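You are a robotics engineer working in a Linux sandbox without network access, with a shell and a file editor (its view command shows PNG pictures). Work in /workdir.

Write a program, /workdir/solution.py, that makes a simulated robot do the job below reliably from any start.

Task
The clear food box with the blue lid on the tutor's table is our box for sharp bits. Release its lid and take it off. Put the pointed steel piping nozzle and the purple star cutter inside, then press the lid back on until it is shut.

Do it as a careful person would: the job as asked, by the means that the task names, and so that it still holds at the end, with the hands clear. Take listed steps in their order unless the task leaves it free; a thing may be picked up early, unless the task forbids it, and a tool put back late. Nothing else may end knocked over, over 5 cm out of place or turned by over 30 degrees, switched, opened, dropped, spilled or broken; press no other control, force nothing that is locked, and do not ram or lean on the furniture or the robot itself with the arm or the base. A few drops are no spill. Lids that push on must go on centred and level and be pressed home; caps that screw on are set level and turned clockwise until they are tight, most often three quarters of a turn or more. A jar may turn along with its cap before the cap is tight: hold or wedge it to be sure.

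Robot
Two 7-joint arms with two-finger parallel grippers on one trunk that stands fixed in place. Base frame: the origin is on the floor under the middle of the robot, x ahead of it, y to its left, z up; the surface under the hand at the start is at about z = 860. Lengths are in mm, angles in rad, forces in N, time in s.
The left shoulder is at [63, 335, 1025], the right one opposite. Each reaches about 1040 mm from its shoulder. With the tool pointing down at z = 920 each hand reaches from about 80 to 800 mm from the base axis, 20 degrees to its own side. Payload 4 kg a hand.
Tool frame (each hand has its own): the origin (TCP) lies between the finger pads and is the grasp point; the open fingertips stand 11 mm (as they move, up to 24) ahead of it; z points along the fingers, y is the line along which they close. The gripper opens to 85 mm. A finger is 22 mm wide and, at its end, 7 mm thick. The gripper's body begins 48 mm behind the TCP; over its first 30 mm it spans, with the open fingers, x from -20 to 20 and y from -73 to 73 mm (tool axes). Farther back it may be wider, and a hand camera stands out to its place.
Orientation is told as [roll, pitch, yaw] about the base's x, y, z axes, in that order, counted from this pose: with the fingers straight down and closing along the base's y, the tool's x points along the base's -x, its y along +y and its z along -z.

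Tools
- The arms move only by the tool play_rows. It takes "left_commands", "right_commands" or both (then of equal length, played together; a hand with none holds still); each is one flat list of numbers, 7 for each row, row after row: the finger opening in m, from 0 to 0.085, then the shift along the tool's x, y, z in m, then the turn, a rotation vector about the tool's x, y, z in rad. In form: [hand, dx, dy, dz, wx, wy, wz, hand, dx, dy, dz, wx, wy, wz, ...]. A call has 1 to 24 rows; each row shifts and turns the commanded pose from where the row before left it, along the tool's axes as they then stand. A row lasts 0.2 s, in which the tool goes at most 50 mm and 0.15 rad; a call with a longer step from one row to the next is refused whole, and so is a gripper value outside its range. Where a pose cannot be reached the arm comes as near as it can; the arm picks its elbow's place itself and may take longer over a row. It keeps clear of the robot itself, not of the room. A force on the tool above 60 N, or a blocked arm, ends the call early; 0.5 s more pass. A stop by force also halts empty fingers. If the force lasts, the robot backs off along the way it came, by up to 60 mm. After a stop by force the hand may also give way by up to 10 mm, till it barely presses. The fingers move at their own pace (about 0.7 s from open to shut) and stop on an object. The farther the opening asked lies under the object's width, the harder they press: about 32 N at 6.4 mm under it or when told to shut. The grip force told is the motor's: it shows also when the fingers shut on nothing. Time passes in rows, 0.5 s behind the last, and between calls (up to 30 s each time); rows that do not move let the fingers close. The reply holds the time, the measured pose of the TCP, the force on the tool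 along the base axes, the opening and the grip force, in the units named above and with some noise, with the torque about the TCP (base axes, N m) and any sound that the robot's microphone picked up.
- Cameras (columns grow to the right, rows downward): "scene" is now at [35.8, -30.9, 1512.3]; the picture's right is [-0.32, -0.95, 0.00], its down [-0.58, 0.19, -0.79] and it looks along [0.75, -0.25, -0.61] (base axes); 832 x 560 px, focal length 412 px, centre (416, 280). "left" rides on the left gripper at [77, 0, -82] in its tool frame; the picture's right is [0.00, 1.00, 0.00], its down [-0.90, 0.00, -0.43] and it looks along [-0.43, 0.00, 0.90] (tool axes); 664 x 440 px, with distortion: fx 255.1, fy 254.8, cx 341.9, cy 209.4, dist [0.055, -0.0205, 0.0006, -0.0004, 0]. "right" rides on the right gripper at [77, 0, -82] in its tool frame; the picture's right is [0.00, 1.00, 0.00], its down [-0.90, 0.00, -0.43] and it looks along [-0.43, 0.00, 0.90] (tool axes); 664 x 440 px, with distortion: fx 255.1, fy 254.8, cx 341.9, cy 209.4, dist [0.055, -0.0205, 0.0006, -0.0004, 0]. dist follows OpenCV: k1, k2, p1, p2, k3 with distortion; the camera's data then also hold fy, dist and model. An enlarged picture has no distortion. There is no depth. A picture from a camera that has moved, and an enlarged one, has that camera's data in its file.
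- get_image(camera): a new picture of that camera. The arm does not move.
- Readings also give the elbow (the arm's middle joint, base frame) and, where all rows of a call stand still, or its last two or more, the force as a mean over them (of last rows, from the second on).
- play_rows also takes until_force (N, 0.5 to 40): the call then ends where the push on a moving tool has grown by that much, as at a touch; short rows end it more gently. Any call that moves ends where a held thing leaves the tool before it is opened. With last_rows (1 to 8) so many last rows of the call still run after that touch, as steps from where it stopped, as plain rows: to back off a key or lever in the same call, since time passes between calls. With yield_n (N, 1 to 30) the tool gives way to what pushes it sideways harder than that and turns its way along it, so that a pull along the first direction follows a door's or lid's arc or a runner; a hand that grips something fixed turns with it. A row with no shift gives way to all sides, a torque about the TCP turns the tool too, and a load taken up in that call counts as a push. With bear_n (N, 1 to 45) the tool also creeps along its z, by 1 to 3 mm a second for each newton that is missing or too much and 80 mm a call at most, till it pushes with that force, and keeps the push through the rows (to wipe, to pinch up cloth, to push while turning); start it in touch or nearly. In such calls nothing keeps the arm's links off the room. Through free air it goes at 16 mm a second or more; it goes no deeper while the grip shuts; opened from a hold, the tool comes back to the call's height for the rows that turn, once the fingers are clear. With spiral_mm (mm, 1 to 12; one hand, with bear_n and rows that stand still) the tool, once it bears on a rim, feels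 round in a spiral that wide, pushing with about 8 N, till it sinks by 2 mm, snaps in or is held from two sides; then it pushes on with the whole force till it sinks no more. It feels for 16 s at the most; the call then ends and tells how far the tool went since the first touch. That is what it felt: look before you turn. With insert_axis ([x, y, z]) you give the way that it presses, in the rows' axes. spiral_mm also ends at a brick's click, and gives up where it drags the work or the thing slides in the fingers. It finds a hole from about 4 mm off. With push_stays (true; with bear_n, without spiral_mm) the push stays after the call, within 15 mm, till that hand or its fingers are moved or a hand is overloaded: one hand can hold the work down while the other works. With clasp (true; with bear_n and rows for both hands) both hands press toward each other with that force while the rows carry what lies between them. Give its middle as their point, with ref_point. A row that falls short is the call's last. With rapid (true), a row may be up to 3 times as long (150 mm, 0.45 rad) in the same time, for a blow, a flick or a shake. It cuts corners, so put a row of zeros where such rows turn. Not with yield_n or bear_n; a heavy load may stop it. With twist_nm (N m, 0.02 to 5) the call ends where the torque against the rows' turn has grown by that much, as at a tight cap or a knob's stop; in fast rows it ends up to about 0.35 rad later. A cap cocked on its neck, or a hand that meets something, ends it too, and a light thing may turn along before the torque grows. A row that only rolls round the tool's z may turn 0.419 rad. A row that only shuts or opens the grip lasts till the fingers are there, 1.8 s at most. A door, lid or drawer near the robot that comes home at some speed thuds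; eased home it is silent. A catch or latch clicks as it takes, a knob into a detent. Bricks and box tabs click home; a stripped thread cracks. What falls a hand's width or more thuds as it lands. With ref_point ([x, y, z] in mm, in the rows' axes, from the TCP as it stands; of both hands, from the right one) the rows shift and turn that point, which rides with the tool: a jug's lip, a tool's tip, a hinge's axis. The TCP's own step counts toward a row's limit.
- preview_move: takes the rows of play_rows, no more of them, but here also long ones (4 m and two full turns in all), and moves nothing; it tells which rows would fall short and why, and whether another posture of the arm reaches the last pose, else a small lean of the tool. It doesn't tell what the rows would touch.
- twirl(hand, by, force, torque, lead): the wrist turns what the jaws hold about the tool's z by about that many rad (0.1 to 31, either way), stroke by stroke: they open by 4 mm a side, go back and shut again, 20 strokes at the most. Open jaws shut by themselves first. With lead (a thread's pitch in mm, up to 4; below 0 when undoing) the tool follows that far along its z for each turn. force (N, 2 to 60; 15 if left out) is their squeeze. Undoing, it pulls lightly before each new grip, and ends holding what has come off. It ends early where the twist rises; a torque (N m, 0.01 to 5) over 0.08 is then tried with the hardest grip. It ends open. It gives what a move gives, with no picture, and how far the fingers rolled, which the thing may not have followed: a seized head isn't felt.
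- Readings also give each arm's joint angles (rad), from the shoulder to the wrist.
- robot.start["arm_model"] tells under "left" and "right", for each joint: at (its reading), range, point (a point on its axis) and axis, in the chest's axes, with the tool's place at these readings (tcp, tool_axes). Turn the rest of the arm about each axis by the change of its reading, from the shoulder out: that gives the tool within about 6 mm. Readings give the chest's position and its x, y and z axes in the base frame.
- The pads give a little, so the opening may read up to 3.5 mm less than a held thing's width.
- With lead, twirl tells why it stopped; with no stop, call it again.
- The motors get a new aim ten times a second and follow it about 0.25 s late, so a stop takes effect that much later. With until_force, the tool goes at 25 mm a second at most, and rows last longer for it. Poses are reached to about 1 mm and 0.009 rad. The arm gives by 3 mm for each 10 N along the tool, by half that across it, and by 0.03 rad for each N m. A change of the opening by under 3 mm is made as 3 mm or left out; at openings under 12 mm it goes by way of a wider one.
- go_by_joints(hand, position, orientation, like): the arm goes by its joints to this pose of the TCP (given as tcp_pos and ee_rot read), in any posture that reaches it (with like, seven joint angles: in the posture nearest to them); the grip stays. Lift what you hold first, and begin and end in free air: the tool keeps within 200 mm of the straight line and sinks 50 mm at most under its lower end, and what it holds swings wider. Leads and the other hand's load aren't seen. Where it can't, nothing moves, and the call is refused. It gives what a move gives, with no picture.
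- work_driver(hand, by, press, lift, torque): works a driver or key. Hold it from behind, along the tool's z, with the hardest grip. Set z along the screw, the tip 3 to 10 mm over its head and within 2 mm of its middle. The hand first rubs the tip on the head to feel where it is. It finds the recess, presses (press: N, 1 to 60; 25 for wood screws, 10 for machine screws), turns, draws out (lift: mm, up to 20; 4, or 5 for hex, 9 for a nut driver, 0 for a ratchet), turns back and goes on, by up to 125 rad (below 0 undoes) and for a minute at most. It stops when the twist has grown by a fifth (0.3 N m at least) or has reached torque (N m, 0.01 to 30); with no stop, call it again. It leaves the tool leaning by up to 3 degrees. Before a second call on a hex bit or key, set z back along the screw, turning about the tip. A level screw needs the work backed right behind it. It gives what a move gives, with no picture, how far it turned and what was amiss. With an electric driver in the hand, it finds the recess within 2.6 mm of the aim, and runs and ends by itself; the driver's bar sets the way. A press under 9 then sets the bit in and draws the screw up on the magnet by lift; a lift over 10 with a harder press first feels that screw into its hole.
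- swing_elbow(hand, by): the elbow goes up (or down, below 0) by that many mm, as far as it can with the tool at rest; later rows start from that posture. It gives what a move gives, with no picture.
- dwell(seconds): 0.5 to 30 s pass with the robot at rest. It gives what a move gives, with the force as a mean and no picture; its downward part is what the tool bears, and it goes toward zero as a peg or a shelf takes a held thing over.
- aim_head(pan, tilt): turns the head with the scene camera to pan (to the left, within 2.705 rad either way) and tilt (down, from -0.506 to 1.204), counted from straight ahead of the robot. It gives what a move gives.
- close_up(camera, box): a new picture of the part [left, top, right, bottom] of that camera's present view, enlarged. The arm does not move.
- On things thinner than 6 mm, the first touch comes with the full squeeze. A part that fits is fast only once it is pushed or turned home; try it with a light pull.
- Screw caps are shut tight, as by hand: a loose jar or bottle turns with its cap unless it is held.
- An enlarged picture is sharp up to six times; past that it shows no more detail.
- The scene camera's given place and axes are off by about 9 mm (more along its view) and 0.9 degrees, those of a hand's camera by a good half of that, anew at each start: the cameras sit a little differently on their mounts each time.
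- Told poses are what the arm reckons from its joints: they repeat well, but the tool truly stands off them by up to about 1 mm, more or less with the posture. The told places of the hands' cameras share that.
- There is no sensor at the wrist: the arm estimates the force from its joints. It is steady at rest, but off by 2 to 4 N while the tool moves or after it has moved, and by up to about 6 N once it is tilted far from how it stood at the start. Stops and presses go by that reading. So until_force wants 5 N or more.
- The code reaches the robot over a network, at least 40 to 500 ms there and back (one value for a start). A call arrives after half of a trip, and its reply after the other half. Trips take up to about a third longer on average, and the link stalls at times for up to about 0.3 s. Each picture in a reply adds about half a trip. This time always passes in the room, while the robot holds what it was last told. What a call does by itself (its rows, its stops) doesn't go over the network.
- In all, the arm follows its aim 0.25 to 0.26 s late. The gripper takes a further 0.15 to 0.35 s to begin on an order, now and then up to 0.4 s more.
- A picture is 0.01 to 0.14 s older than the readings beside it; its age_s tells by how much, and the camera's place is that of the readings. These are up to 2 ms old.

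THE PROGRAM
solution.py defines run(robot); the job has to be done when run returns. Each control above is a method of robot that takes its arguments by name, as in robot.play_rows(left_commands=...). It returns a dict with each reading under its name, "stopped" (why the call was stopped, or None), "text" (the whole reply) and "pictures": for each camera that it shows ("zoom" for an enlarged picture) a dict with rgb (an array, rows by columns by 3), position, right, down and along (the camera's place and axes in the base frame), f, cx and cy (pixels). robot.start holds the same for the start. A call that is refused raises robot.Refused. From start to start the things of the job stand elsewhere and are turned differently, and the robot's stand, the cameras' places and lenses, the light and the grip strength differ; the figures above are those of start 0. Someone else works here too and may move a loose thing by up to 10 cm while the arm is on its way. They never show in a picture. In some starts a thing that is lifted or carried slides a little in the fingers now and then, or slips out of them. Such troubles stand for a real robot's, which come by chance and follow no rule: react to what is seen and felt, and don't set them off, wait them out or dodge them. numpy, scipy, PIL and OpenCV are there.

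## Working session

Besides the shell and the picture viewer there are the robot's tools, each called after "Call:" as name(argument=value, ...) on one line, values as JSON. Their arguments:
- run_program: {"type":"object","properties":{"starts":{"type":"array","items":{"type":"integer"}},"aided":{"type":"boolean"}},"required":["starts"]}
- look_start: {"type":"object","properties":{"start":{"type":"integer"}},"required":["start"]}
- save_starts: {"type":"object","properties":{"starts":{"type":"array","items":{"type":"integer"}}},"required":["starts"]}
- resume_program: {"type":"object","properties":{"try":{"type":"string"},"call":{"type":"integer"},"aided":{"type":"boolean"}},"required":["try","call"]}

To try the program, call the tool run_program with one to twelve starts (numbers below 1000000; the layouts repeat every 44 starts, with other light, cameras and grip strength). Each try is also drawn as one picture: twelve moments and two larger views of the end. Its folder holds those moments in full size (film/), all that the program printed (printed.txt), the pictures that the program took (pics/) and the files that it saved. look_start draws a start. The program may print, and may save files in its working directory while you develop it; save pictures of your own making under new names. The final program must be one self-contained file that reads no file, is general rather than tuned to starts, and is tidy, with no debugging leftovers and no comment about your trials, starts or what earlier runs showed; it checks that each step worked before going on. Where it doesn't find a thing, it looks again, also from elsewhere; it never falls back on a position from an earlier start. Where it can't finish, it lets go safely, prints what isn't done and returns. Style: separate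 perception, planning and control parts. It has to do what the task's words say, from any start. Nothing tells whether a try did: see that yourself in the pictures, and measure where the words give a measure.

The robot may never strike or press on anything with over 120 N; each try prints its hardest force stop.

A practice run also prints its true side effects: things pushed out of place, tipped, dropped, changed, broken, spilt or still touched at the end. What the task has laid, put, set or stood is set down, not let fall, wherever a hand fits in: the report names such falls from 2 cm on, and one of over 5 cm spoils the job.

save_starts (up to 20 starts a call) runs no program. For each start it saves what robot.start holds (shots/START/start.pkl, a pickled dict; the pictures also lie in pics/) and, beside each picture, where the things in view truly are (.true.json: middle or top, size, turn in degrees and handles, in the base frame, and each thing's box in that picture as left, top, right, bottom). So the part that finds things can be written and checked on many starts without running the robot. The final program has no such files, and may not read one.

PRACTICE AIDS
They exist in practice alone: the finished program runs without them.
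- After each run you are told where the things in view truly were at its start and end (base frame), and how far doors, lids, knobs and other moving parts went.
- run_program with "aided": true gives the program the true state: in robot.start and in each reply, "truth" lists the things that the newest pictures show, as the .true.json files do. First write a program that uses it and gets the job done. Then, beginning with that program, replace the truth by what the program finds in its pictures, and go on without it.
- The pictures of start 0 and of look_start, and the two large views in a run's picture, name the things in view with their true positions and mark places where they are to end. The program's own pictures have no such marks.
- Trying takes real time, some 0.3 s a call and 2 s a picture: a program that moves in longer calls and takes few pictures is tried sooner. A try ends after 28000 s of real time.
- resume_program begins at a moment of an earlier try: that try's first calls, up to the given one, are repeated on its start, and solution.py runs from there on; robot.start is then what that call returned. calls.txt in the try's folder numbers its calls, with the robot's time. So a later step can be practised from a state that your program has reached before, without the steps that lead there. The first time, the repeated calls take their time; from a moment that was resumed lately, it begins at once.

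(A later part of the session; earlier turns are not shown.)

```bash
cd /workdir; sed -n 340,660p src/c_planning.py
```

```text
            skipped = (*leg.near, 'box' if leg.in_box else 'walls')
            around = [entry for name, entry in things.items() if name not in skipped]
            room = clearances(around, *swept(tools, hand_balls(leg.opening)))
            if leg.loaded:
                balls, in_tool = load
                beside = [entry for name, entry in things.items() if name not in (*skipped, 'table')]
                room = np.vstack([room, clearances(beside, *swept(tools @ in_tool[open_, None], balls))])
            costs[open_] += np.where(room.min(0) < 0, np.inf, np.exp(-np.abs(room) / 5).sum(0))
        return costs

    def choose(self, hand, routes, costs, legs, things, load=None, from_here=False):
        """The best route that the arm can follow, or None. The cheap ones are tried first."""
        arm, now = self.arms[hand], self.posture_of(hand)
        order = np.argsort(costs)[:min(np.isfinite(costs).sum(), 600)]
        around = [things[name] for name in ('table', 'rail', 'trunk', 'cake', 'arm') if name in things]
        for batch in np.split(order, range(60, len(order), 60)):
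            batch_load = load and (load[0], load[1][batch])
            totals = costs[batch] + self.crowding(hand, routes[batch], legs, things, batch_load)
            batch, totals = batch[np.isfinite(totals)], totals[np.isfinite(totals)]
            if not len(batch):
                continue
            postures = np.tile(now, (len(batch), 1, 1))
            if not from_here:
                postures = arm.postures_for(routes[batch, 0])
            batch, totals = (np.repeat(values, postures.shape[1]) for values in (batch, totals))
            postures, reached = arm.track(postures.reshape(-1, 7), routes[batch, 0], 3)
            path, marks = [postures], [0]
            for k, leg in enumerate(legs):
                for goals in stations(routes[batch, k], routes[batch, k + 1], 2 * leg.steps).swapaxes(0, 1)[1:]:
                    postures, arrived = arm.track(postures, goals, 3)
                    reached &= arrived
                    path.append(postures)
                marks.append(len(path) - 1)
            path = np.stack(path, 1)
            room = clearances(around, arm.links(path[:, ::2]).reshape(len(path), -1, 3), 55).min(0)
            totals = totals + arm.strain(path) + np.exp(-np.abs(room) / 20)
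            totals += 0.12 * np.abs(path[:, 0] - now).max(1)
            totals[~reached | (room < 0)] = np.inf
            best = totals.argmin()
            if np.isfinite(totals[best]):
                choice = batch[best]
                return Plan(hand, routes[choice], path[best, marks], totals[best], choice, legs[0].opening)
        return None

    def way(self, hand, goal, opening, scene, other_arm=None):
        """Postures through which the empty hand can go by its joints to a goal posture."""
        arm, now = self.arms[hand], self.posture_of(hand)
        things = [entry for name, entry in obstacles(scene, other_arm).items() if name != 'walls']
        up = np.array([0, -1, 0, 0, 0, 0, 0])
        middle = (now + goal) / 2
        options = [[]] + [[middle + lift * up] for lift in (0.15, 0.3, 0.5)]
        options += [[now + lift * up, goal + lift * up] for lift in (0.2, 0.4, 0.6)] + [[STOWED]]
        rooms = []
        for option in options:
            stops = [now, *option, goal]
            path = np.vstack([np.linspace(a, b, 20) for a, b in zip(stops, stops[1:])])
            room = np.minimum(clearances(things, *swept(arm.forward(path)[0][:, None], hand_balls(opening))),
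                              clearances(things, arm.links(path), 55)).min(0)
            if room.min() > min(30, 0.85 * room[0], 0.85 * room[-1], room[0] - 1, room[-1] - 1):
                return stops[1:]
            rooms.append((room.min(), stops[1:]))
        room, stops = max(rooms, key=lambda entry: entry[0])
        return stops if room > 5 else None

    def views(self, scene, target, stances, hands=HANDS, outlook=OUTLOOKS[0]):
        """Poses that point a hand at a target, one for each stance: a distance and a roll."""
        wanted = aim(*outlook)[:3, 2]
        routes, costs = [], []
        for heading, dip in itertools.product(np.radians(np.arange(-180, 180, 15)), (0.6, 0.8, 1.0, 1.15, 1.3)):
            tool = shift(*target) @ aim(heading, dip)
            routes.append([tool @ shift(z=-distance) @ turn(z=roll) for distance, roll in stances])
            costs.append(3 * np.sum((tool[:3, 2] - wanted) ** 2))
        routes = np.array(routes)
        legs = [Leg(WIDE_OPEN, steps=4)] * len(stances)
        routes, things = np.concatenate([routes, routes[:, -1:]], 1), obstacles(scene)
        for name, (T, parts, berth) in things.items():
            things[name] = T, parts, berth + 20
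        return best_of(self.choose(hand, routes, costs + self.crowding(hand, routes, legs, things), legs, things)
                       for hand in hands)

    def hold(self, scene, hand, way=np.zeros(3)):
        """The route on which a hand takes the box low down at one end and slides it a way.

        A grip that is far askew bears on the box's rounded corner; it will only do for sliding.
        """
        routes, costs, most = [], [], 4 if way.any() else 2
        for end, askew, dip in itertools.product((0, np.pi), np.arange(-most, most + 1) * 0.04, (0.45, 0.52)):
            fingertips = scene.box @ turn(z=end) @ shift(x=-48, z=16)
            tool = fingertips @ aim(askew, dip) @ shift(z=-fingertip_ahead(77))
            onto = np.array([raised(tool @ shift(z=-85), 35), tool @ shift(z=-65), tool])
            routes.append([*onto, *(shift(*way) @ onto[::-1])])
            costs.append(15 * abs(askew) + 3 * (dip - 0.45))
        close = ('table', *moving_with(scene, 'box'))
        legs = [Leg(WIDE_OPEN)] + [Leg(WIDE_OPEN, close, 4)] * 4
        return self.choose(hand, np.array(routes), np.array(costs), legs, obstacles(scene))

    def pinch(self, scene, hand, other_arm):
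        """The route on which a hand takes the shut lid by its edge and lifts it."""
        seats = scene.lid @ np.array([turn(), turn(), turn(z=np.pi), turn(z=np.pi)])
        grips = np.array([pinch_pose(roll) for roll in (-np.pi / 2, np.pi / 2)] * 2)
        tools = seats @ grips
        routes = np.array([[tool @ shift(z=-80), tool @ shift(z=-45), tool, *(unhooking(seat) @ grip)]
                           for tool, seat, grip in zip(tools, raised(seats, 2), grips)])
        legs = [Leg(60), Leg(40, ('box', 'lid'), 3)] + [Leg(21, ('box', 'lid'), 1)] * 3
        plan = self.choose(hand, routes, np.zeros(len(grips)), legs, obstacles(scene, other_arm))
        return plan and replace(plan, opening=40, grip=grips[plan.choice])

    def arm_balls(self, hand, posture):
        """A coarse body of one arm, for the other one to keep clear of."""
        arm = self.arms[hand]
        tool = arm.forward(posture[None])[0][0]
        body = np.array([[0, y, z, 22] for y in (-52, 52) for z in (-5, -35, -65)]
                        + [[0, 0, -80, 42], [80, 0, -100, 28], [50, -25, -156, 35], [50, 25, -156, 35]]
                        + [[0, 0, -z, 48] for z in (130, 190, 250)], float)
        body[:, :3] = apply(tool, body[:, :3])
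        return np.vstack([body, np.pad(arm.links(posture), ((0, 0), (0, 1)), constant_values=55)])

    def opening(self, scene):
        """The plans of the hand that holds the box and of the one that lifts the lid, or None."""
        pairs = []
        for holder, lifter in (HANDS, HANDS[::-1]):
            hold = self.hold(scene, holder)
            pinch = hold and self.pinch(scene, lifter, self.arm_balls(holder, hold.postures[2]))
            if pinch:
                pairs.append((hold, pinch))
        return min(pairs, key=lambda pair: pair[0].cost + pair[1].cost, default=None)

    def transfer(self, scene, name, spots, spot_costs, to_box=False, hands=HANDS, held=None, snug=False):
        """The route that takes a thing and sets it on one of the spots.

        Its poses: look, close by, grip, lifted, over the spot, set down, drawn back. With held (the
        tool's pose in the thing's frame) the hand has the thing already and starts where it is.
        With snug the fingers open only just wide enough.
        """
        grips = grips_for(name, scene)
        if snug:
            grips = replace(grips, opening=(grips.opening + grips.width) / 2)
        things, legs = obstacles_for(scene, name), transfer_legs(scene, name, grips, to_box)
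        if held is not None:
            grips = grips.as_held(held)
            legs[:3] = [Leg(grips.width, tuple(set(things) - {'trunk'}), 1)] * 3
        body, in_tool = body_balls(name, scene), np.linalg.inv(grips.ways[:, 2])
        picks = picking(getattr(scene, name), body, grips)
        places = placing(spots, grips, hooked=to_box and name == 'lid')
        turning = np.arccos(np.clip((getattr(scene, name) @ grips.turns)[:, :3, 0] @ spots[:, :3, 0].T, -1, 1))
        turning_costs = np.where(turning < 2.8, 0.2 * turning, np.inf)
        letting_go = replace(legs[4], steps=1, loaded=not legs[4].in_box)

        def part_costs(hand, parts, part_legs):
            load = body, np.tile(in_tool, (len(parts), 1, 1))
            flat = parts.reshape(-1, *parts.shape[2:])
            return self.crowding(hand, flat, part_legs, things, load).reshape(parts.shape[:2])

        def route_of(hand):
            pick_costs = part_costs(hand, picks, legs[:3]) + grips.costs
            if not np.isfinite(pick_costs).any():
                return None
            place_costs = part_costs(hand, places[:, :, 1:], [letting_go]) + spot_costs[:, None]
            costs = pick_costs[:, None] + place_costs + turning_costs[..., None]
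            side, spot, way = np.unravel_index(np.argsort(costs, axis=None)[:600], costs.shape)
            routes = np.concatenate([picks[side, way], places[spot, way]], 1)
            plan = self.choose(hand, routes, costs[side, spot, way], legs, things,
                               (body, in_tool[way]), held is not None)
            return plan and replace(plan, opening=LID_JAWS if name == 'lid' else grips.opening,
                                    grip=grips.ways[way[plan.choice], 2], spot=spots[spot[plan.choice]])

        return best_of(map(route_of, hands))

    def to_box(self, scene, name, hands=HANDS, held=None):
        """The route into or onto the box; where the hand does not fit down to the floor, as deep as it does."""
        spots, costs = spots_in_box(scene, name)
        ways = [(0, False)] if name == 'lid' else itertools.product((0, 7, 14, 21, 28), (False, True))
        return first_of(self.transfer(scene, name, raised(spots, short), costs, True, hands, held, snug)
                        for short, snug in ways)

    def aside(self, scene, name, hands=HANDS, held=None, **wishes):
        """The route that takes a thing to a free place on the table."""
        spots, costs = spots_on_table(scene, name, **wishes)
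        return first_of(self.transfer(scene, name, spots, costs, False, hands, held, snug)
                        for snug in (False, True))

    def halfway(self, scene, name):
        """The route to a place on the table from which a thing can be taken on to the box."""
        plan = self.aside(scene, name, near=scene.box)
        return plan and self.to_box(replace(scene, **{name: plan.spot}), name) and plan

    def press(self, scene, way=np.zeros(3)):
        """The route on which shut fingers come down on the lid's middle and slide it a way."""
        routes, costs = [], []
        for heading, tilt in itertools.product(np.radians(range(-180, 180, 20)), np.arange(5) * 0.15):
            middle = shift(*apply(scene.lid, LID_DISH_Z * UP))
            tool = middle @ aim(heading, np.pi / 2 - tilt) @ shift(z=-fingertip_ahead(0))
            over = raised(tool @ shift(z=-40), 63)
            routes.append([over, raised(tool, 20), raised(tool, -3), shift(*way) @ tool, shift(*way) @ over])
            costs.append(4 * (tilt - 0.15) ** 2)
        legs = [Leg(0)] + [Leg(0, ('lid', 'box', 'table'), 3)] * 3
        plan = best_of(self.choose(hand, np.array(routes), np.array(costs), legs, obstacles(scene))
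                       for hand in HANDS)
        return plan and replace(plan, opening=WIDE_OPEN)

    def slide(self, scene, name, route):
        """The route that slides the lid or the box to where a route that is wanted becomes possible."""
        for way in ways_to_slide(scene, name):
            after = replace(scene)
            after.slide(name, way)
            if name == 'lid':
                after.lid = levelled(after.lid, LID_PARKED_Z)
                plan = self.press(scene, way)
            else:
                plan = best_of(self.hold(scene, hand, way) for hand in HANDS)
            if plan and route(after):
                return replace(plan, slide=way)
        return None


def best_of(plans):
    return min(filter(None, plans), key=lambda plan: plan.cost, default=None)


def first_of(plans):
    return next(filter(None, plans), None)


def lid_jaws_shift(tool):
    """The shift that keeps the lower finger in its place when the jaws open from the lid's edge."""
    return shift(y=np.sign(tool[2, 1]) * (LID_JAWS - 21) / 2)


def hinged(seat, stages):
    """Poses of the lid near a seat. Each stage: its gripped edge's x, y and z from there, and its turn."""
    return np.array([seat @ shift(x, y - 46, z) @ turn(*angles) @ shift(y=46) for x, y, z, *angles in stages])


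def unhooking(lid):
    """The lid's way off the box: far edge up, drawn back until the finger clears the rim, lifted."""
    seat = upright(*apply(lid, np.array([0, -46, 0])), yaw_of(lid)) @ shift(y=46)
    return hinged(seat, [(0, 1.5, 3, 0.27), (0, -12, 3, 0.27), (0, -12, 31, 0.27)])


def hooking(seat):
    """The lid's way to the box: over it, and with its near edge down in front of the rim."""
    return hinged(seat, [(0, -8, 31, 0.27), (0, -8, 0.3, 0.27)])


def lining_up(seat, side):
    """The lid's way down until one end flap has nudged the box into line, and the seat as it then stands.

    The flaps have too little play to come down past the rim together.
    """
    stages = [(side * x, -8, z, 0.27, side * 0.07) for x, z in [(5, 21), (5, 10), (-5, 10)]]
    return hinged(seat, stages), seat @ shift(x=-side * 4.1)


def seating(seat):
    """The hooked lid's way down: pushed snug, far edge half down, nearly level.

    The lid has next to no play. It keeps pushing the box a little, which centres the box under it.
    """
    return hinged(seat, [(0, -2, 0.3, 0.27), (0, 5, 0.3, 0.27), (0, 6.5, 0.3, 0.14), (0, 10, 0.5, 0.015)])


def under_skirt(lid, tool):
    """The pose in which the open jaws' lower finger lies under the skirt, as low as a table lets it."""
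    place = np.sign(apply(inverse(lid), tool[:3, 3])[1]) * (LID_HALF_WIDTH + 3.5)
    return pose(apply(lid, np.array([0, place, 20.5])), tool[:3, :3])


def spots_in_box(scene, name):
    """The nozzle goes to an end, which leaves the middle to the star and the wider grip on it."""
    if name == 'lid':
        rows = [(0, 0, LID_RESTING_Z, yaw, 0) for yaw in (0, np.pi)]
    elif name == 'star':
        rows = [(x, y, BOX_FLOOR_Z, side * np.pi / 2 + askew, 0) for x in (-24, -16, -12, -7, 0, 7, 12, 16, 24)
                for y in (-5, 0, 5) for side in (-1, 1) for askew in (-0.12, 0, 0.12)]
    else:
        rows = [(end * x, y, BOX_FLOOR_Z, quarter * np.pi / 2 + askew, abs(50 - x) / 8) for end in (-1, 1)
                for x in (30, 36, 41, 46, 50) for y in (-14, 0, 14) for quarter in range(4)
                for askew in (-0.35, 0, 0.35)]
    return np.array([scene.box @ upright(*row[:4]) for row in rows]), np.array([row[4] for row in rows], float)


def spots_on_table(scene, name, near=None, keep_free=None):
    """Free places for a thing; the nearer, and the more room they leave around others, the better."""
    thing = getattr(scene, name)
    reach, z = (75, LID_PARKED_Z) if name == 'lid' else (28, 0.0)
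    yaws = np.radians(range(-150, -29, 20) if name == 'lid' else range(0, 360, 45))
    places = apply(scene.table, plane_grid(TABLE_HALF - reach - 30, 35.0).reshape(-1, 3))
    others = obstacles(replace(scene, **{name: None}))
    rooms = {other: clearances([others[other]], places[:, None] + 10 * UP, reach)[0]
             for other in others if other not in ('table', 'walls')}
    costs = np.linalg.norm(places - (thing if near is None else near)[:3, 3], axis=1) / 200
    for other, room in rooms.items():
        wanted = {'star': 70, 'nozzle': 70, 'box': 45 if name == 'lid' else 80, 'cake': 60}.get(other, 15)
        costs += np.where(room < 5, np.inf, 4 * np.maximum(1 - room / wanted, 0))
    if keep_free is not None:
        low = keep_free[keep_free[:, 2] < TABLE_Z + 70, :2]
        costs[np.linalg.norm(places[:, None, :2] - low, axis=-1).min(1) < reach + 25] = np.inf
    best = np.argsort(costs)[:min(np.isfinite(costs).sum(), 400 // len(yaws))]
    spots = [upright(*place[:2], TABLE_Z + z, yaw) for place in places[best] for yaw in yaws]
    return np.array(spots), np.repeat(costs[best], len(yaws))


def ways_to_slide(scene, name):
    """Short ways that the lid or the box can slide without meeting anything; the best ones first."""
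    thing = getattr(scene, name)
    others = obstacles(replace(scene, **dict.fromkeys(moving_with(scene, name))))
    others = [entry for other, entry in others.items() if other not in ('table', 'walls')]
    ways = np.array([[length * np.cos(angle), length * np.sin(angle), 0]
                     for length in (45, 80, 120) for angle in np.radians(np.arange(0, 360, 22.5))])
    outline = np.vstack([along_polygon(rounded_outline(86, 49, 27, z), 10)[0] for z in (5, 30)])
    paths = apply(levelled(thing, 0), outline) + ways[:, None, None] * np.linspace(0, 1, 9)[:, None, None]
    rooms = clearances(others, paths.reshape(-1, len(outline), 3), 0).reshape(len(others), len(ways), -1)
    free = (rooms > np.minimum(rooms[..., :1], 4) - 1).all((0, 2)) & (rooms[..., -1] > 5).all(0)
    free &= (rounded_distance(apply(inverse(scene.table), paths[:, -1]), *TABLE_HALF, 0) < -5).all(1)
    if name == 'lid' and lid_leans(scene):
        free &= np.abs(ways @ thing[:3, 2]) < 0.25 * np.sin(tilt_of(thing)) * np.linalg.norm(ways, axis=1)
    out_of_easy_reach = np.linalg.norm(thing[:2, 3] + ways[:, :2] - [660, 0], axis=1)
    costs = np.linalg.norm(ways, axis=1) / 100 + out_of_easy_reach / 100 + 3 * np.exp(-rooms[..., -1] / 30).sum(0)
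    return ways[free][costs[free].argsort()]
```

```bash
cd /workdir; sed -n 1,330p src/b_perception.py
```

```text
# =====================================================================================
# Perception
# =====================================================================================

class View:
    """A picture without distortion or colour cast, and the pose of its camera."""

    def __init__(self, camera, picture, mount, table):
        self.camera = camera
        self.f = float(picture['f'])
        self.centre = np.array([picture['cx'], picture['cy']]) - 0.5
        self.rgb = np.asarray(picture['rgb'], np.float32)
        if picture.get('dist') is not None:
            ideal = np.array([[self.f, 0, self.centre[0]], [0, self.f, self.centre[1]], [0, 0, 1]])
            lens = ideal.copy()
            lens[1, 1] = picture.get('fy', self.f)
            maps = cv2.initUndistortRectifyMap(lens, np.array(picture['dist'], float), None, ideal,
                                               self.rgb.shape[1::-1], cv2.CV_32FC1)
            self.rgb = cv2.remap(self.rgb, *maps, cv2.INTER_LINEAR, borderMode=cv2.BORDER_REPLICATE)
        self.size = np.array(self.rgb.shape[1::-1])
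        axes = np.column_stack([picture['right'], picture['down'], picture['along']])
        self.told = pose(picture['position'], Rotation.from_matrix(axes).as_matrix())
        self.pose = self.told @ mount
        cast = self.colour_cast(table)
        self.rgb = np.minimum(self.rgb / cast, 255 / cast.max())  # Glare stays white.
        logs = np.log(cv2.GaussianBlur(self.rgb, (0, 0), 0.7) + 15)
        self.red = logs[..., 0] - logs[..., 1]
        self.blue = logs[..., 2] - logs[..., 1]

    def colour_cast(self, table):
        """The tint of the grey table top."""
        grid = cuboid(np.linspace(-0.7, 0.9, 70) * TABLE_HALF[0],
                      np.linspace(-0.8, 0.8, 120) * TABLE_HALF[1], [0])
        colours = self.sample(self.rgb, apply(table, grid)[None])[0] + 1
        tints = colours / colours[:, 1:2]
        grey = (colours[:, 1] > 70) & (colours.max(1) < 250) & (np.abs(np.log(tints)).max(1) < 0.17)
        return np.median(tints[grey], 0) if grey.sum() > 20 else np.ones(3, np.float32)

    def pixels(self, in_camera):
        return self.centre + self.f * in_camera[..., :2] / np.maximum(in_camera[..., 2:], 1.0)

    def project(self, points):
        return self.pixels(apply(inverse(self.pose), points))

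    def shows(self, points):
        pixels = self.project(points)
        return ((pixels >= 0) & (pixels < self.size - 1)).all(-1)

    def ray(self, pixel):
        direction = self.pose[:3, :3] @ np.r_[(pixel - self.centre) / self.f, 1]
        return self.pose[:3, 3], direction / np.linalg.norm(direction)

    def sample(self, image, points):
        pixels = self.project(points).astype(np.float32)
        return cv2.remap(image, pixels[..., 0], pixels[..., 1], cv2.INTER_LINEAR)

    def mask(self, shape, T):
        """Where a shape at this pose lies in the picture."""
        mask = np.zeros(self.rgb.shape[:2], np.float32)
        for part in shape:
            part = apply(inverse(self.pose) @ T, part)
            if (part[:, 2] > 20).any():
                pixels = np.clip(self.pixels(part[part[:, 2] > 20]), -1e4, 1e4)
                cv2.fillConvexPoly(mask, cv2.convexHull(pixels.round().astype(np.int32)), 1.0)
        return mask


def ramp(values, low, high):
    return np.clip((values - low) / (high - low), 0, 1).astype(np.float32)


def lid_colour(view):
    return ramp(view.blue - view.red, 0.05, 0.14) * ramp(view.red, 0.0, -0.03)


def star_colour(view):
    return (ramp(view.blue, 0.05, 0.18) * ramp(view.red, -0.02, 0.04)
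            * ramp(view.blue - view.red, -0.03, 0.04))


def icing_colour(view):
    return (ramp(view.red, 0.04, 0.15) * ramp(view.blue, -0.04, 0.02)
            * ramp(view.red - view.blue, 0.0, 0.06) * ramp(view.rgb[..., 0], 40, 70))


def tan_colour(view):
    return ramp(view.red - view.blue, 0.07, 0.2) * ramp(view.blue, -0.02, -0.06)


def dark_colour(view):
    return ramp(view.rgb.max(-1), 120, 70)


def centroid(image):
    moments = cv2.moments(image)
    return np.array([moments['m10'], moments['m01']]) / max(moments['m00'], 1e-6)


def plane_grid(half, step):
    xs, ys = (np.arange(-int(h / step), int(h / step) + 1) * step for h in half)
    return np.stack([*np.meshgrid(xs, ys, indexing='ij'), np.zeros((len(xs), len(ys)))], -1)


def patch_scores(view, colour, table, z, outline, bands, step, yaw=0.0):
    """For each place on the table, how well a colour fills an outline at height z and ends there.

    bands are two ranges of distance from the outline: the one to be filled and the one to be free.
    """
    grid = plane_grid(TABLE_HALF + 100, step)
    chart = view.sample(colour, apply(table @ shift(z=z), grid))
    cells = plane_grid([np.hypot(*outline[:2]) + bands[1][1]] * 2, step)
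    distance = rounded_distance(apply(turn(z=-yaw), cells), *outline)
    inside, outside = ((distance >= low) & (distance <= high) for low, high in bands)
    kernel = (inside / inside.sum() - outside / outside.sum()).astype(np.float32)
    on_table = rounded_distance(grid, *TABLE_HALF, 0) < 25 - 0.8 * outline[1]
    return on_table * cv2.filter2D(chart, -1, kernel, borderType=cv2.BORDER_CONSTANT)


def peaks(scores, table, step, least, count=1):
    """The best few places that score at least so much, as poses on the table."""
    grid = plane_grid(TABLE_HALF + 100, step)
    places = []
    while len(places) < count and scores.max() >= least:
        top = grid[scores >= scores.max() - 1e-3]
        place = top[len(top) // 2]
        places.append(table @ shift(*place))
        scores = np.where(np.linalg.norm(grid - place, axis=-1) < 50, 0, scores)
    return places


def find_table(view, guess):
    """The table top, from where it ends against the wooden floor."""
    step = 5.0
    grid = plane_grid(TABLE_HALF + 350, step)
    cells = plane_grid(TABLE_HALF + 60, step)
    distance = rounded_distance(cells, *TABLE_HALF, 0)
    free_edges = cells[..., 0] > 100 - TABLE_HALF[0]
    kernel = (np.sign(distance) * (np.abs(distance) < 50) * free_edges).astype(np.float32)
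    floor = ramp(view.red - view.blue, 0.12, 0.3)
    found = []
    for yaw in np.radians(np.arange(-20, 20.1, 0.5)):
        frame = guess @ turn(z=yaw)
        scores = cv2.filter2D(view.sample(floor, apply(frame, grid)), -1, kernel,
                              borderType=cv2.BORDER_CONSTANT) / (kernel > 0).sum()
        found.append((scores.max(), frame @ shift(*grid.reshape(-1, 3)[scores.argmax()])))
    score, table = max(found, key=lambda entry: entry[0])
    return table if score > 0.25 else None


def find_cake(view, table):
    """The cake, by its black board and the bluish tier on it."""
    board = patch_scores(view, dark_colour(view), table, 12, (122,) * 3, [(-18, -3), (6, 22)], 3.0)
    bluish = ramp(view.blue - view.red, 0.03, 0.1)
    tier = patch_scores(view, bluish, table, 70, (95,) * 3, [(-95, -10), (100, 110)], 3.0)
    samples = partial(outline_samples, view, CAKE_SHAPE[:1], covers=CAKE_SHAPE[1:])
    for rough in peaks(board * ramp(tier, 0, 0.3), table, 3.0, 0.1):
        return fit_outline(view, -view.rgb.mean(-1), samples, rough, ON_A_LEVEL, 20.0).pose
    return None


def find_cookie(view, table):
    scores = patch_scores(view, tan_colour(view), table, 6, (35,) * 3, [(-35, -4), (6, 16)], 2.0)
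    return next(iter(peaks(scores, table, 2.0, 0.45)), None)


def off_cake(view, scene):
    if scene.cake is None:
        return np.float32(1)
    return 1 - view.mask(CAKE_SHAPE[1:], scene.cake)


def along_polygon(corners, spacing):
    """Evenly spaced points round a polygon, and the number of the side that each lies on."""
    sides = np.roll(corners, -1, 0) - corners
    ends = np.r_[0, np.cumsum(np.linalg.norm(sides, axis=1))]
    along = np.arange(spacing / 2, ends[-1], spacing)
    side = np.searchsorted(ends, along) - 1
    return corners[side] + sides[side] * ((along - ends[side]) / np.diff(ends)[side])[:, None], side


def outline_samples(view, shape, T, spacing=2.0, covers=()):
    """Points of a shape that lie on its outline in the picture, and the outline's normals there.

    covers are further parts that only hide some of the outline.
    """
    to_camera = inverse(view.pose) @ T
    hulls = []
    for part in (*shape, *covers):
        pixels = view.pixels(apply(to_camera, part))
        order = cv2.convexHull(pixels.astype(np.float32), returnPoints=False)[:, 0]
        sides = np.roll(pixels[order], -1, 0) - pixels[order]
        normals = sides[:, ::-1] * [1, -1] / (np.linalg.norm(sides, axis=1, keepdims=True) + 1e-9)
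        hulls.append((part[order], normals, (pixels[order] * normals).sum(1)))
    all_points, all_normals = [], []
    for corners, normals, _ in hulls[:len(shape)]:
        points, side = along_polygon(corners, spacing)
        just_outside = view.pixels(apply(to_camera, points)) + 0.3 * normals[side]
        free = np.all([(just_outside @ n.T - d).max(1) > 0 for _, n, d in hulls], 0)
        all_points.append(points[free])
        all_normals.append(normals[side][free])
    return np.vstack(all_points), np.vstack(all_normals)


def profiles(image, pixels, normals, offsets):
    """The image along each normal; not a number outside the picture."""
    grid = (pixels[:, None] + offsets[:, None] * normals[:, None]).astype(np.float32)
    return cv2.remap(image, grid[..., 0], grid[..., 1], cv2.INTER_LINEAR, borderValue=np.nan)


def steepest_fall(image, pixels, normals, reach):
    """How far out along each normal the image falls most steeply, and how steeply."""
    offsets = np.arange(-reach - 1, reach + 1.01, 0.5)
    values = profiles(image, pixels, normals, offsets)
    fall = np.nan_to_num(values[:, :-2] - values[:, 2:])
    peak = fall[:, 1:-1].argmax(1) + 1
    before, top, after = (fall[np.arange(len(peak)), peak + k] for k in (-1, 0, 1))
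    fine = np.clip((after - before) / np.maximum(2 * top - before - after, 1e-6), -2, 2)
    return offsets[peak + 1] + 0.25 * fine, top


@dataclass
class Sighting:
    """A shape fitted to a picture: its pose, and the outline points that support it."""
    view: View
    pose: np.ndarray
    points: np.ndarray
    normals: np.ndarray
    pixels: np.ndarray
    support: float


ON_A_LEVEL = np.array([100, 100, 1e-3, 1e-5, 1e-5, 1.0])
ANYHOW = np.array([100, 100, 20, 0.15, 0.15, 1.0])
UNTURNED = np.array([100, 100, 20, 0.15, 0.15, 1e-5])


def fit_outline(view, image, samples, guess, freedom, reach):
    """Move a thing from a guess, as far as freedom lets it, until its outline lies on the edges.

    samples gives the outline's points and normals for a pose; the image falls along the normals.
    """
    T = guess
    scale = view.f / np.linalg.norm(view.pose[:3, 3] - guess[:3, 3])
    for span in np.maximum(np.array([1, 1, 0.6, 0.35, 0.2, 0, 0]) * reach * scale, max(2.0, 1.5 * scale)):
        points, normals = samples(T)
        to_camera = inverse(view.pose) @ T
        local = apply(to_camera, points)
        pixels, depth = view.pixels(local), np.maximum(local[:, 2:], 1.0)
        offsets, fall = steepest_fall(image, pixels, normals, span)
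        edge = fall > max(3.0, 0.3 * np.percentile(fall, 85))
        slope = np.column_stack([normals, -(normals * local[:, :2] / depth).sum(1)])
        slope = slope * view.f / depth @ to_camera[:3, :3]
        jacobian = np.hstack([slope, np.cross(points, slope)])
        strayed, step = step_of(inverse(guess) @ T), np.zeros(6)
        for width in (span, span / 2, span / 3, span / 4):
            weights = edge / (1 + ((offsets - jacobian @ step) / width) ** 2) ** 2
            step = np.linalg.solve(jacobian.T @ (jacobian * weights[:, None]) + np.diag(freedom ** -2),
                                   jacobian.T @ (weights * offsets) - strayed / freedom ** 2)
        T = T @ nudge(step)
    good = edge & (np.abs(offsets - jacobian @ step) < max(1.0, scale))
    found = pixels + offsets[:, None] * normals
    return Sighting(view, T, points[good], normals[good], found[good], good.mean())


def fit_lid(view, guess, freedom):
    """Glare may pale the lid and the table may look bluish, so the fit is tried in several ways."""
    blueness = cv2.GaussianBlur(np.maximum(view.rgb[..., 2] - view.rgb[..., 0], -3), (0, 0), 0.7)
    pale, deep = (level * np.tanh(blueness / level) for level in (22, 60))
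    samples = partial(outline_samples, view, LID_SHAPE, covers=LID_FLAPS)
    roughs = [fit_outline(view, image, samples, guess, freedom, reach).pose
              for image, reach in ((pale, 12.0), (deep, 12.0), (pale, 4.0))]
    return max((fit_outline(view, deep, samples, rough, freedom, 2.0) for rough in roughs),
               key=lambda sighting: sighting.support)


def on_level(sighting, z):
    """The pose of a sighted lid that is known to lie level, with its skirt z over the table."""
    view = sighting.view
    place = at_height(view.ray(view.project(sighting.pose[:3, 3])), TABLE_Z + z)
    rough = upright(*place, yaw_of(sighting.pose))
    return rough if view.camera == 'scene' else fit_lid(view, rough, ON_A_LEVEL).pose


def spot_lid(view, scene, z):
    """Roughly where the lid is, if its skirt is about z over the table."""
    blue = lid_colour(view) * off_cake(view, scene)
    yaws = np.radians(np.arange(0, 180, 6))
    scores = [patch_scores(view, blue, scene.table, z + 10, (85, 49, 29), [(-49, -3), (6, 26)], 4.0, yaw)
              for yaw in yaws]
    best = np.argmax(np.max(scores, (1, 2)))
    places = peaks(scores[best], scene.table, 4.0, 0.3)
    return places[0] @ upright(0, 0, z, yaws[best]) if places else None


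def line_chart(view, frame, half, step):
    """The fine lines in a level plane, as complex numbers with twice their normal's angle.

    Faint lines count as much as strong ones, and dark or coloured things do not count.
    """
    grey = view.rgb.mean(-1)
    plain = (grey > 0.4 * np.percentile(grey, 70)) & (np.abs(view.red - view.blue) < 0.15)
    plain = cv2.erode(plain.astype(np.float32), np.ones((7, 7)))
    places = apply(frame, plane_grid(half, step))
    scale = view.f / np.linalg.norm(view.pose[:3, 3] - frame[:3, 3])
    lightness = cv2.GaussianBlur(np.log(grey + 15), (0, 0), max(0.7, 0.5 * step * scale))
    along_x, along_y = np.gradient(view.sample(lightness, places), step)
    slope = along_x + 1j * along_y
    return slope ** 2 / (np.abs(slope) ** 2 + 0.006 ** 2) * view.sample(plain, places)


def band_scores(chart, outline, width, step, yaw):
    """For each place, how well lines run along a band inside an outline, and not just outside it."""
    distance = rounded_distance(apply(turn(z=-yaw), plane_grid([92, 92], step)), *outline)
    band = ramp(distance, 1, -0.5) * ramp(distance, -width - 1, -width + 0.5)
    beyond = (distance > 2) & (distance < 6)
    along_x, along_y = np.gradient(distance, step)
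    kernel = (along_x + 1j * along_y) ** 2 * (band / band.sum() - 0.5 * beyond / beyond.sum())
    return sum(cv2.matchTemplate(part(chart).astype(np.float32), part(kernel).astype(np.float32), cv2.TM_CCORR)
               for part in (np.real, np.imag))


def spot_box(view, guess, reach, swing, step):
    """The clear box within reach and swing of a guess, by the lines of its flange, and a score."""
    chart = line_chart(view, guess @ shift(z=FLANGE_Z), [reach + 92] * 2, step)
    places = plane_grid([reach] * 2, step)
    best = guess, 0.0
    for yaw in np.linspace(-swing, swing, 2 * int(swing * 50 / step) + 1):
        scores = band_scores(chart, FLANGE, FLANGE_WIDTH, step, yaw)
```

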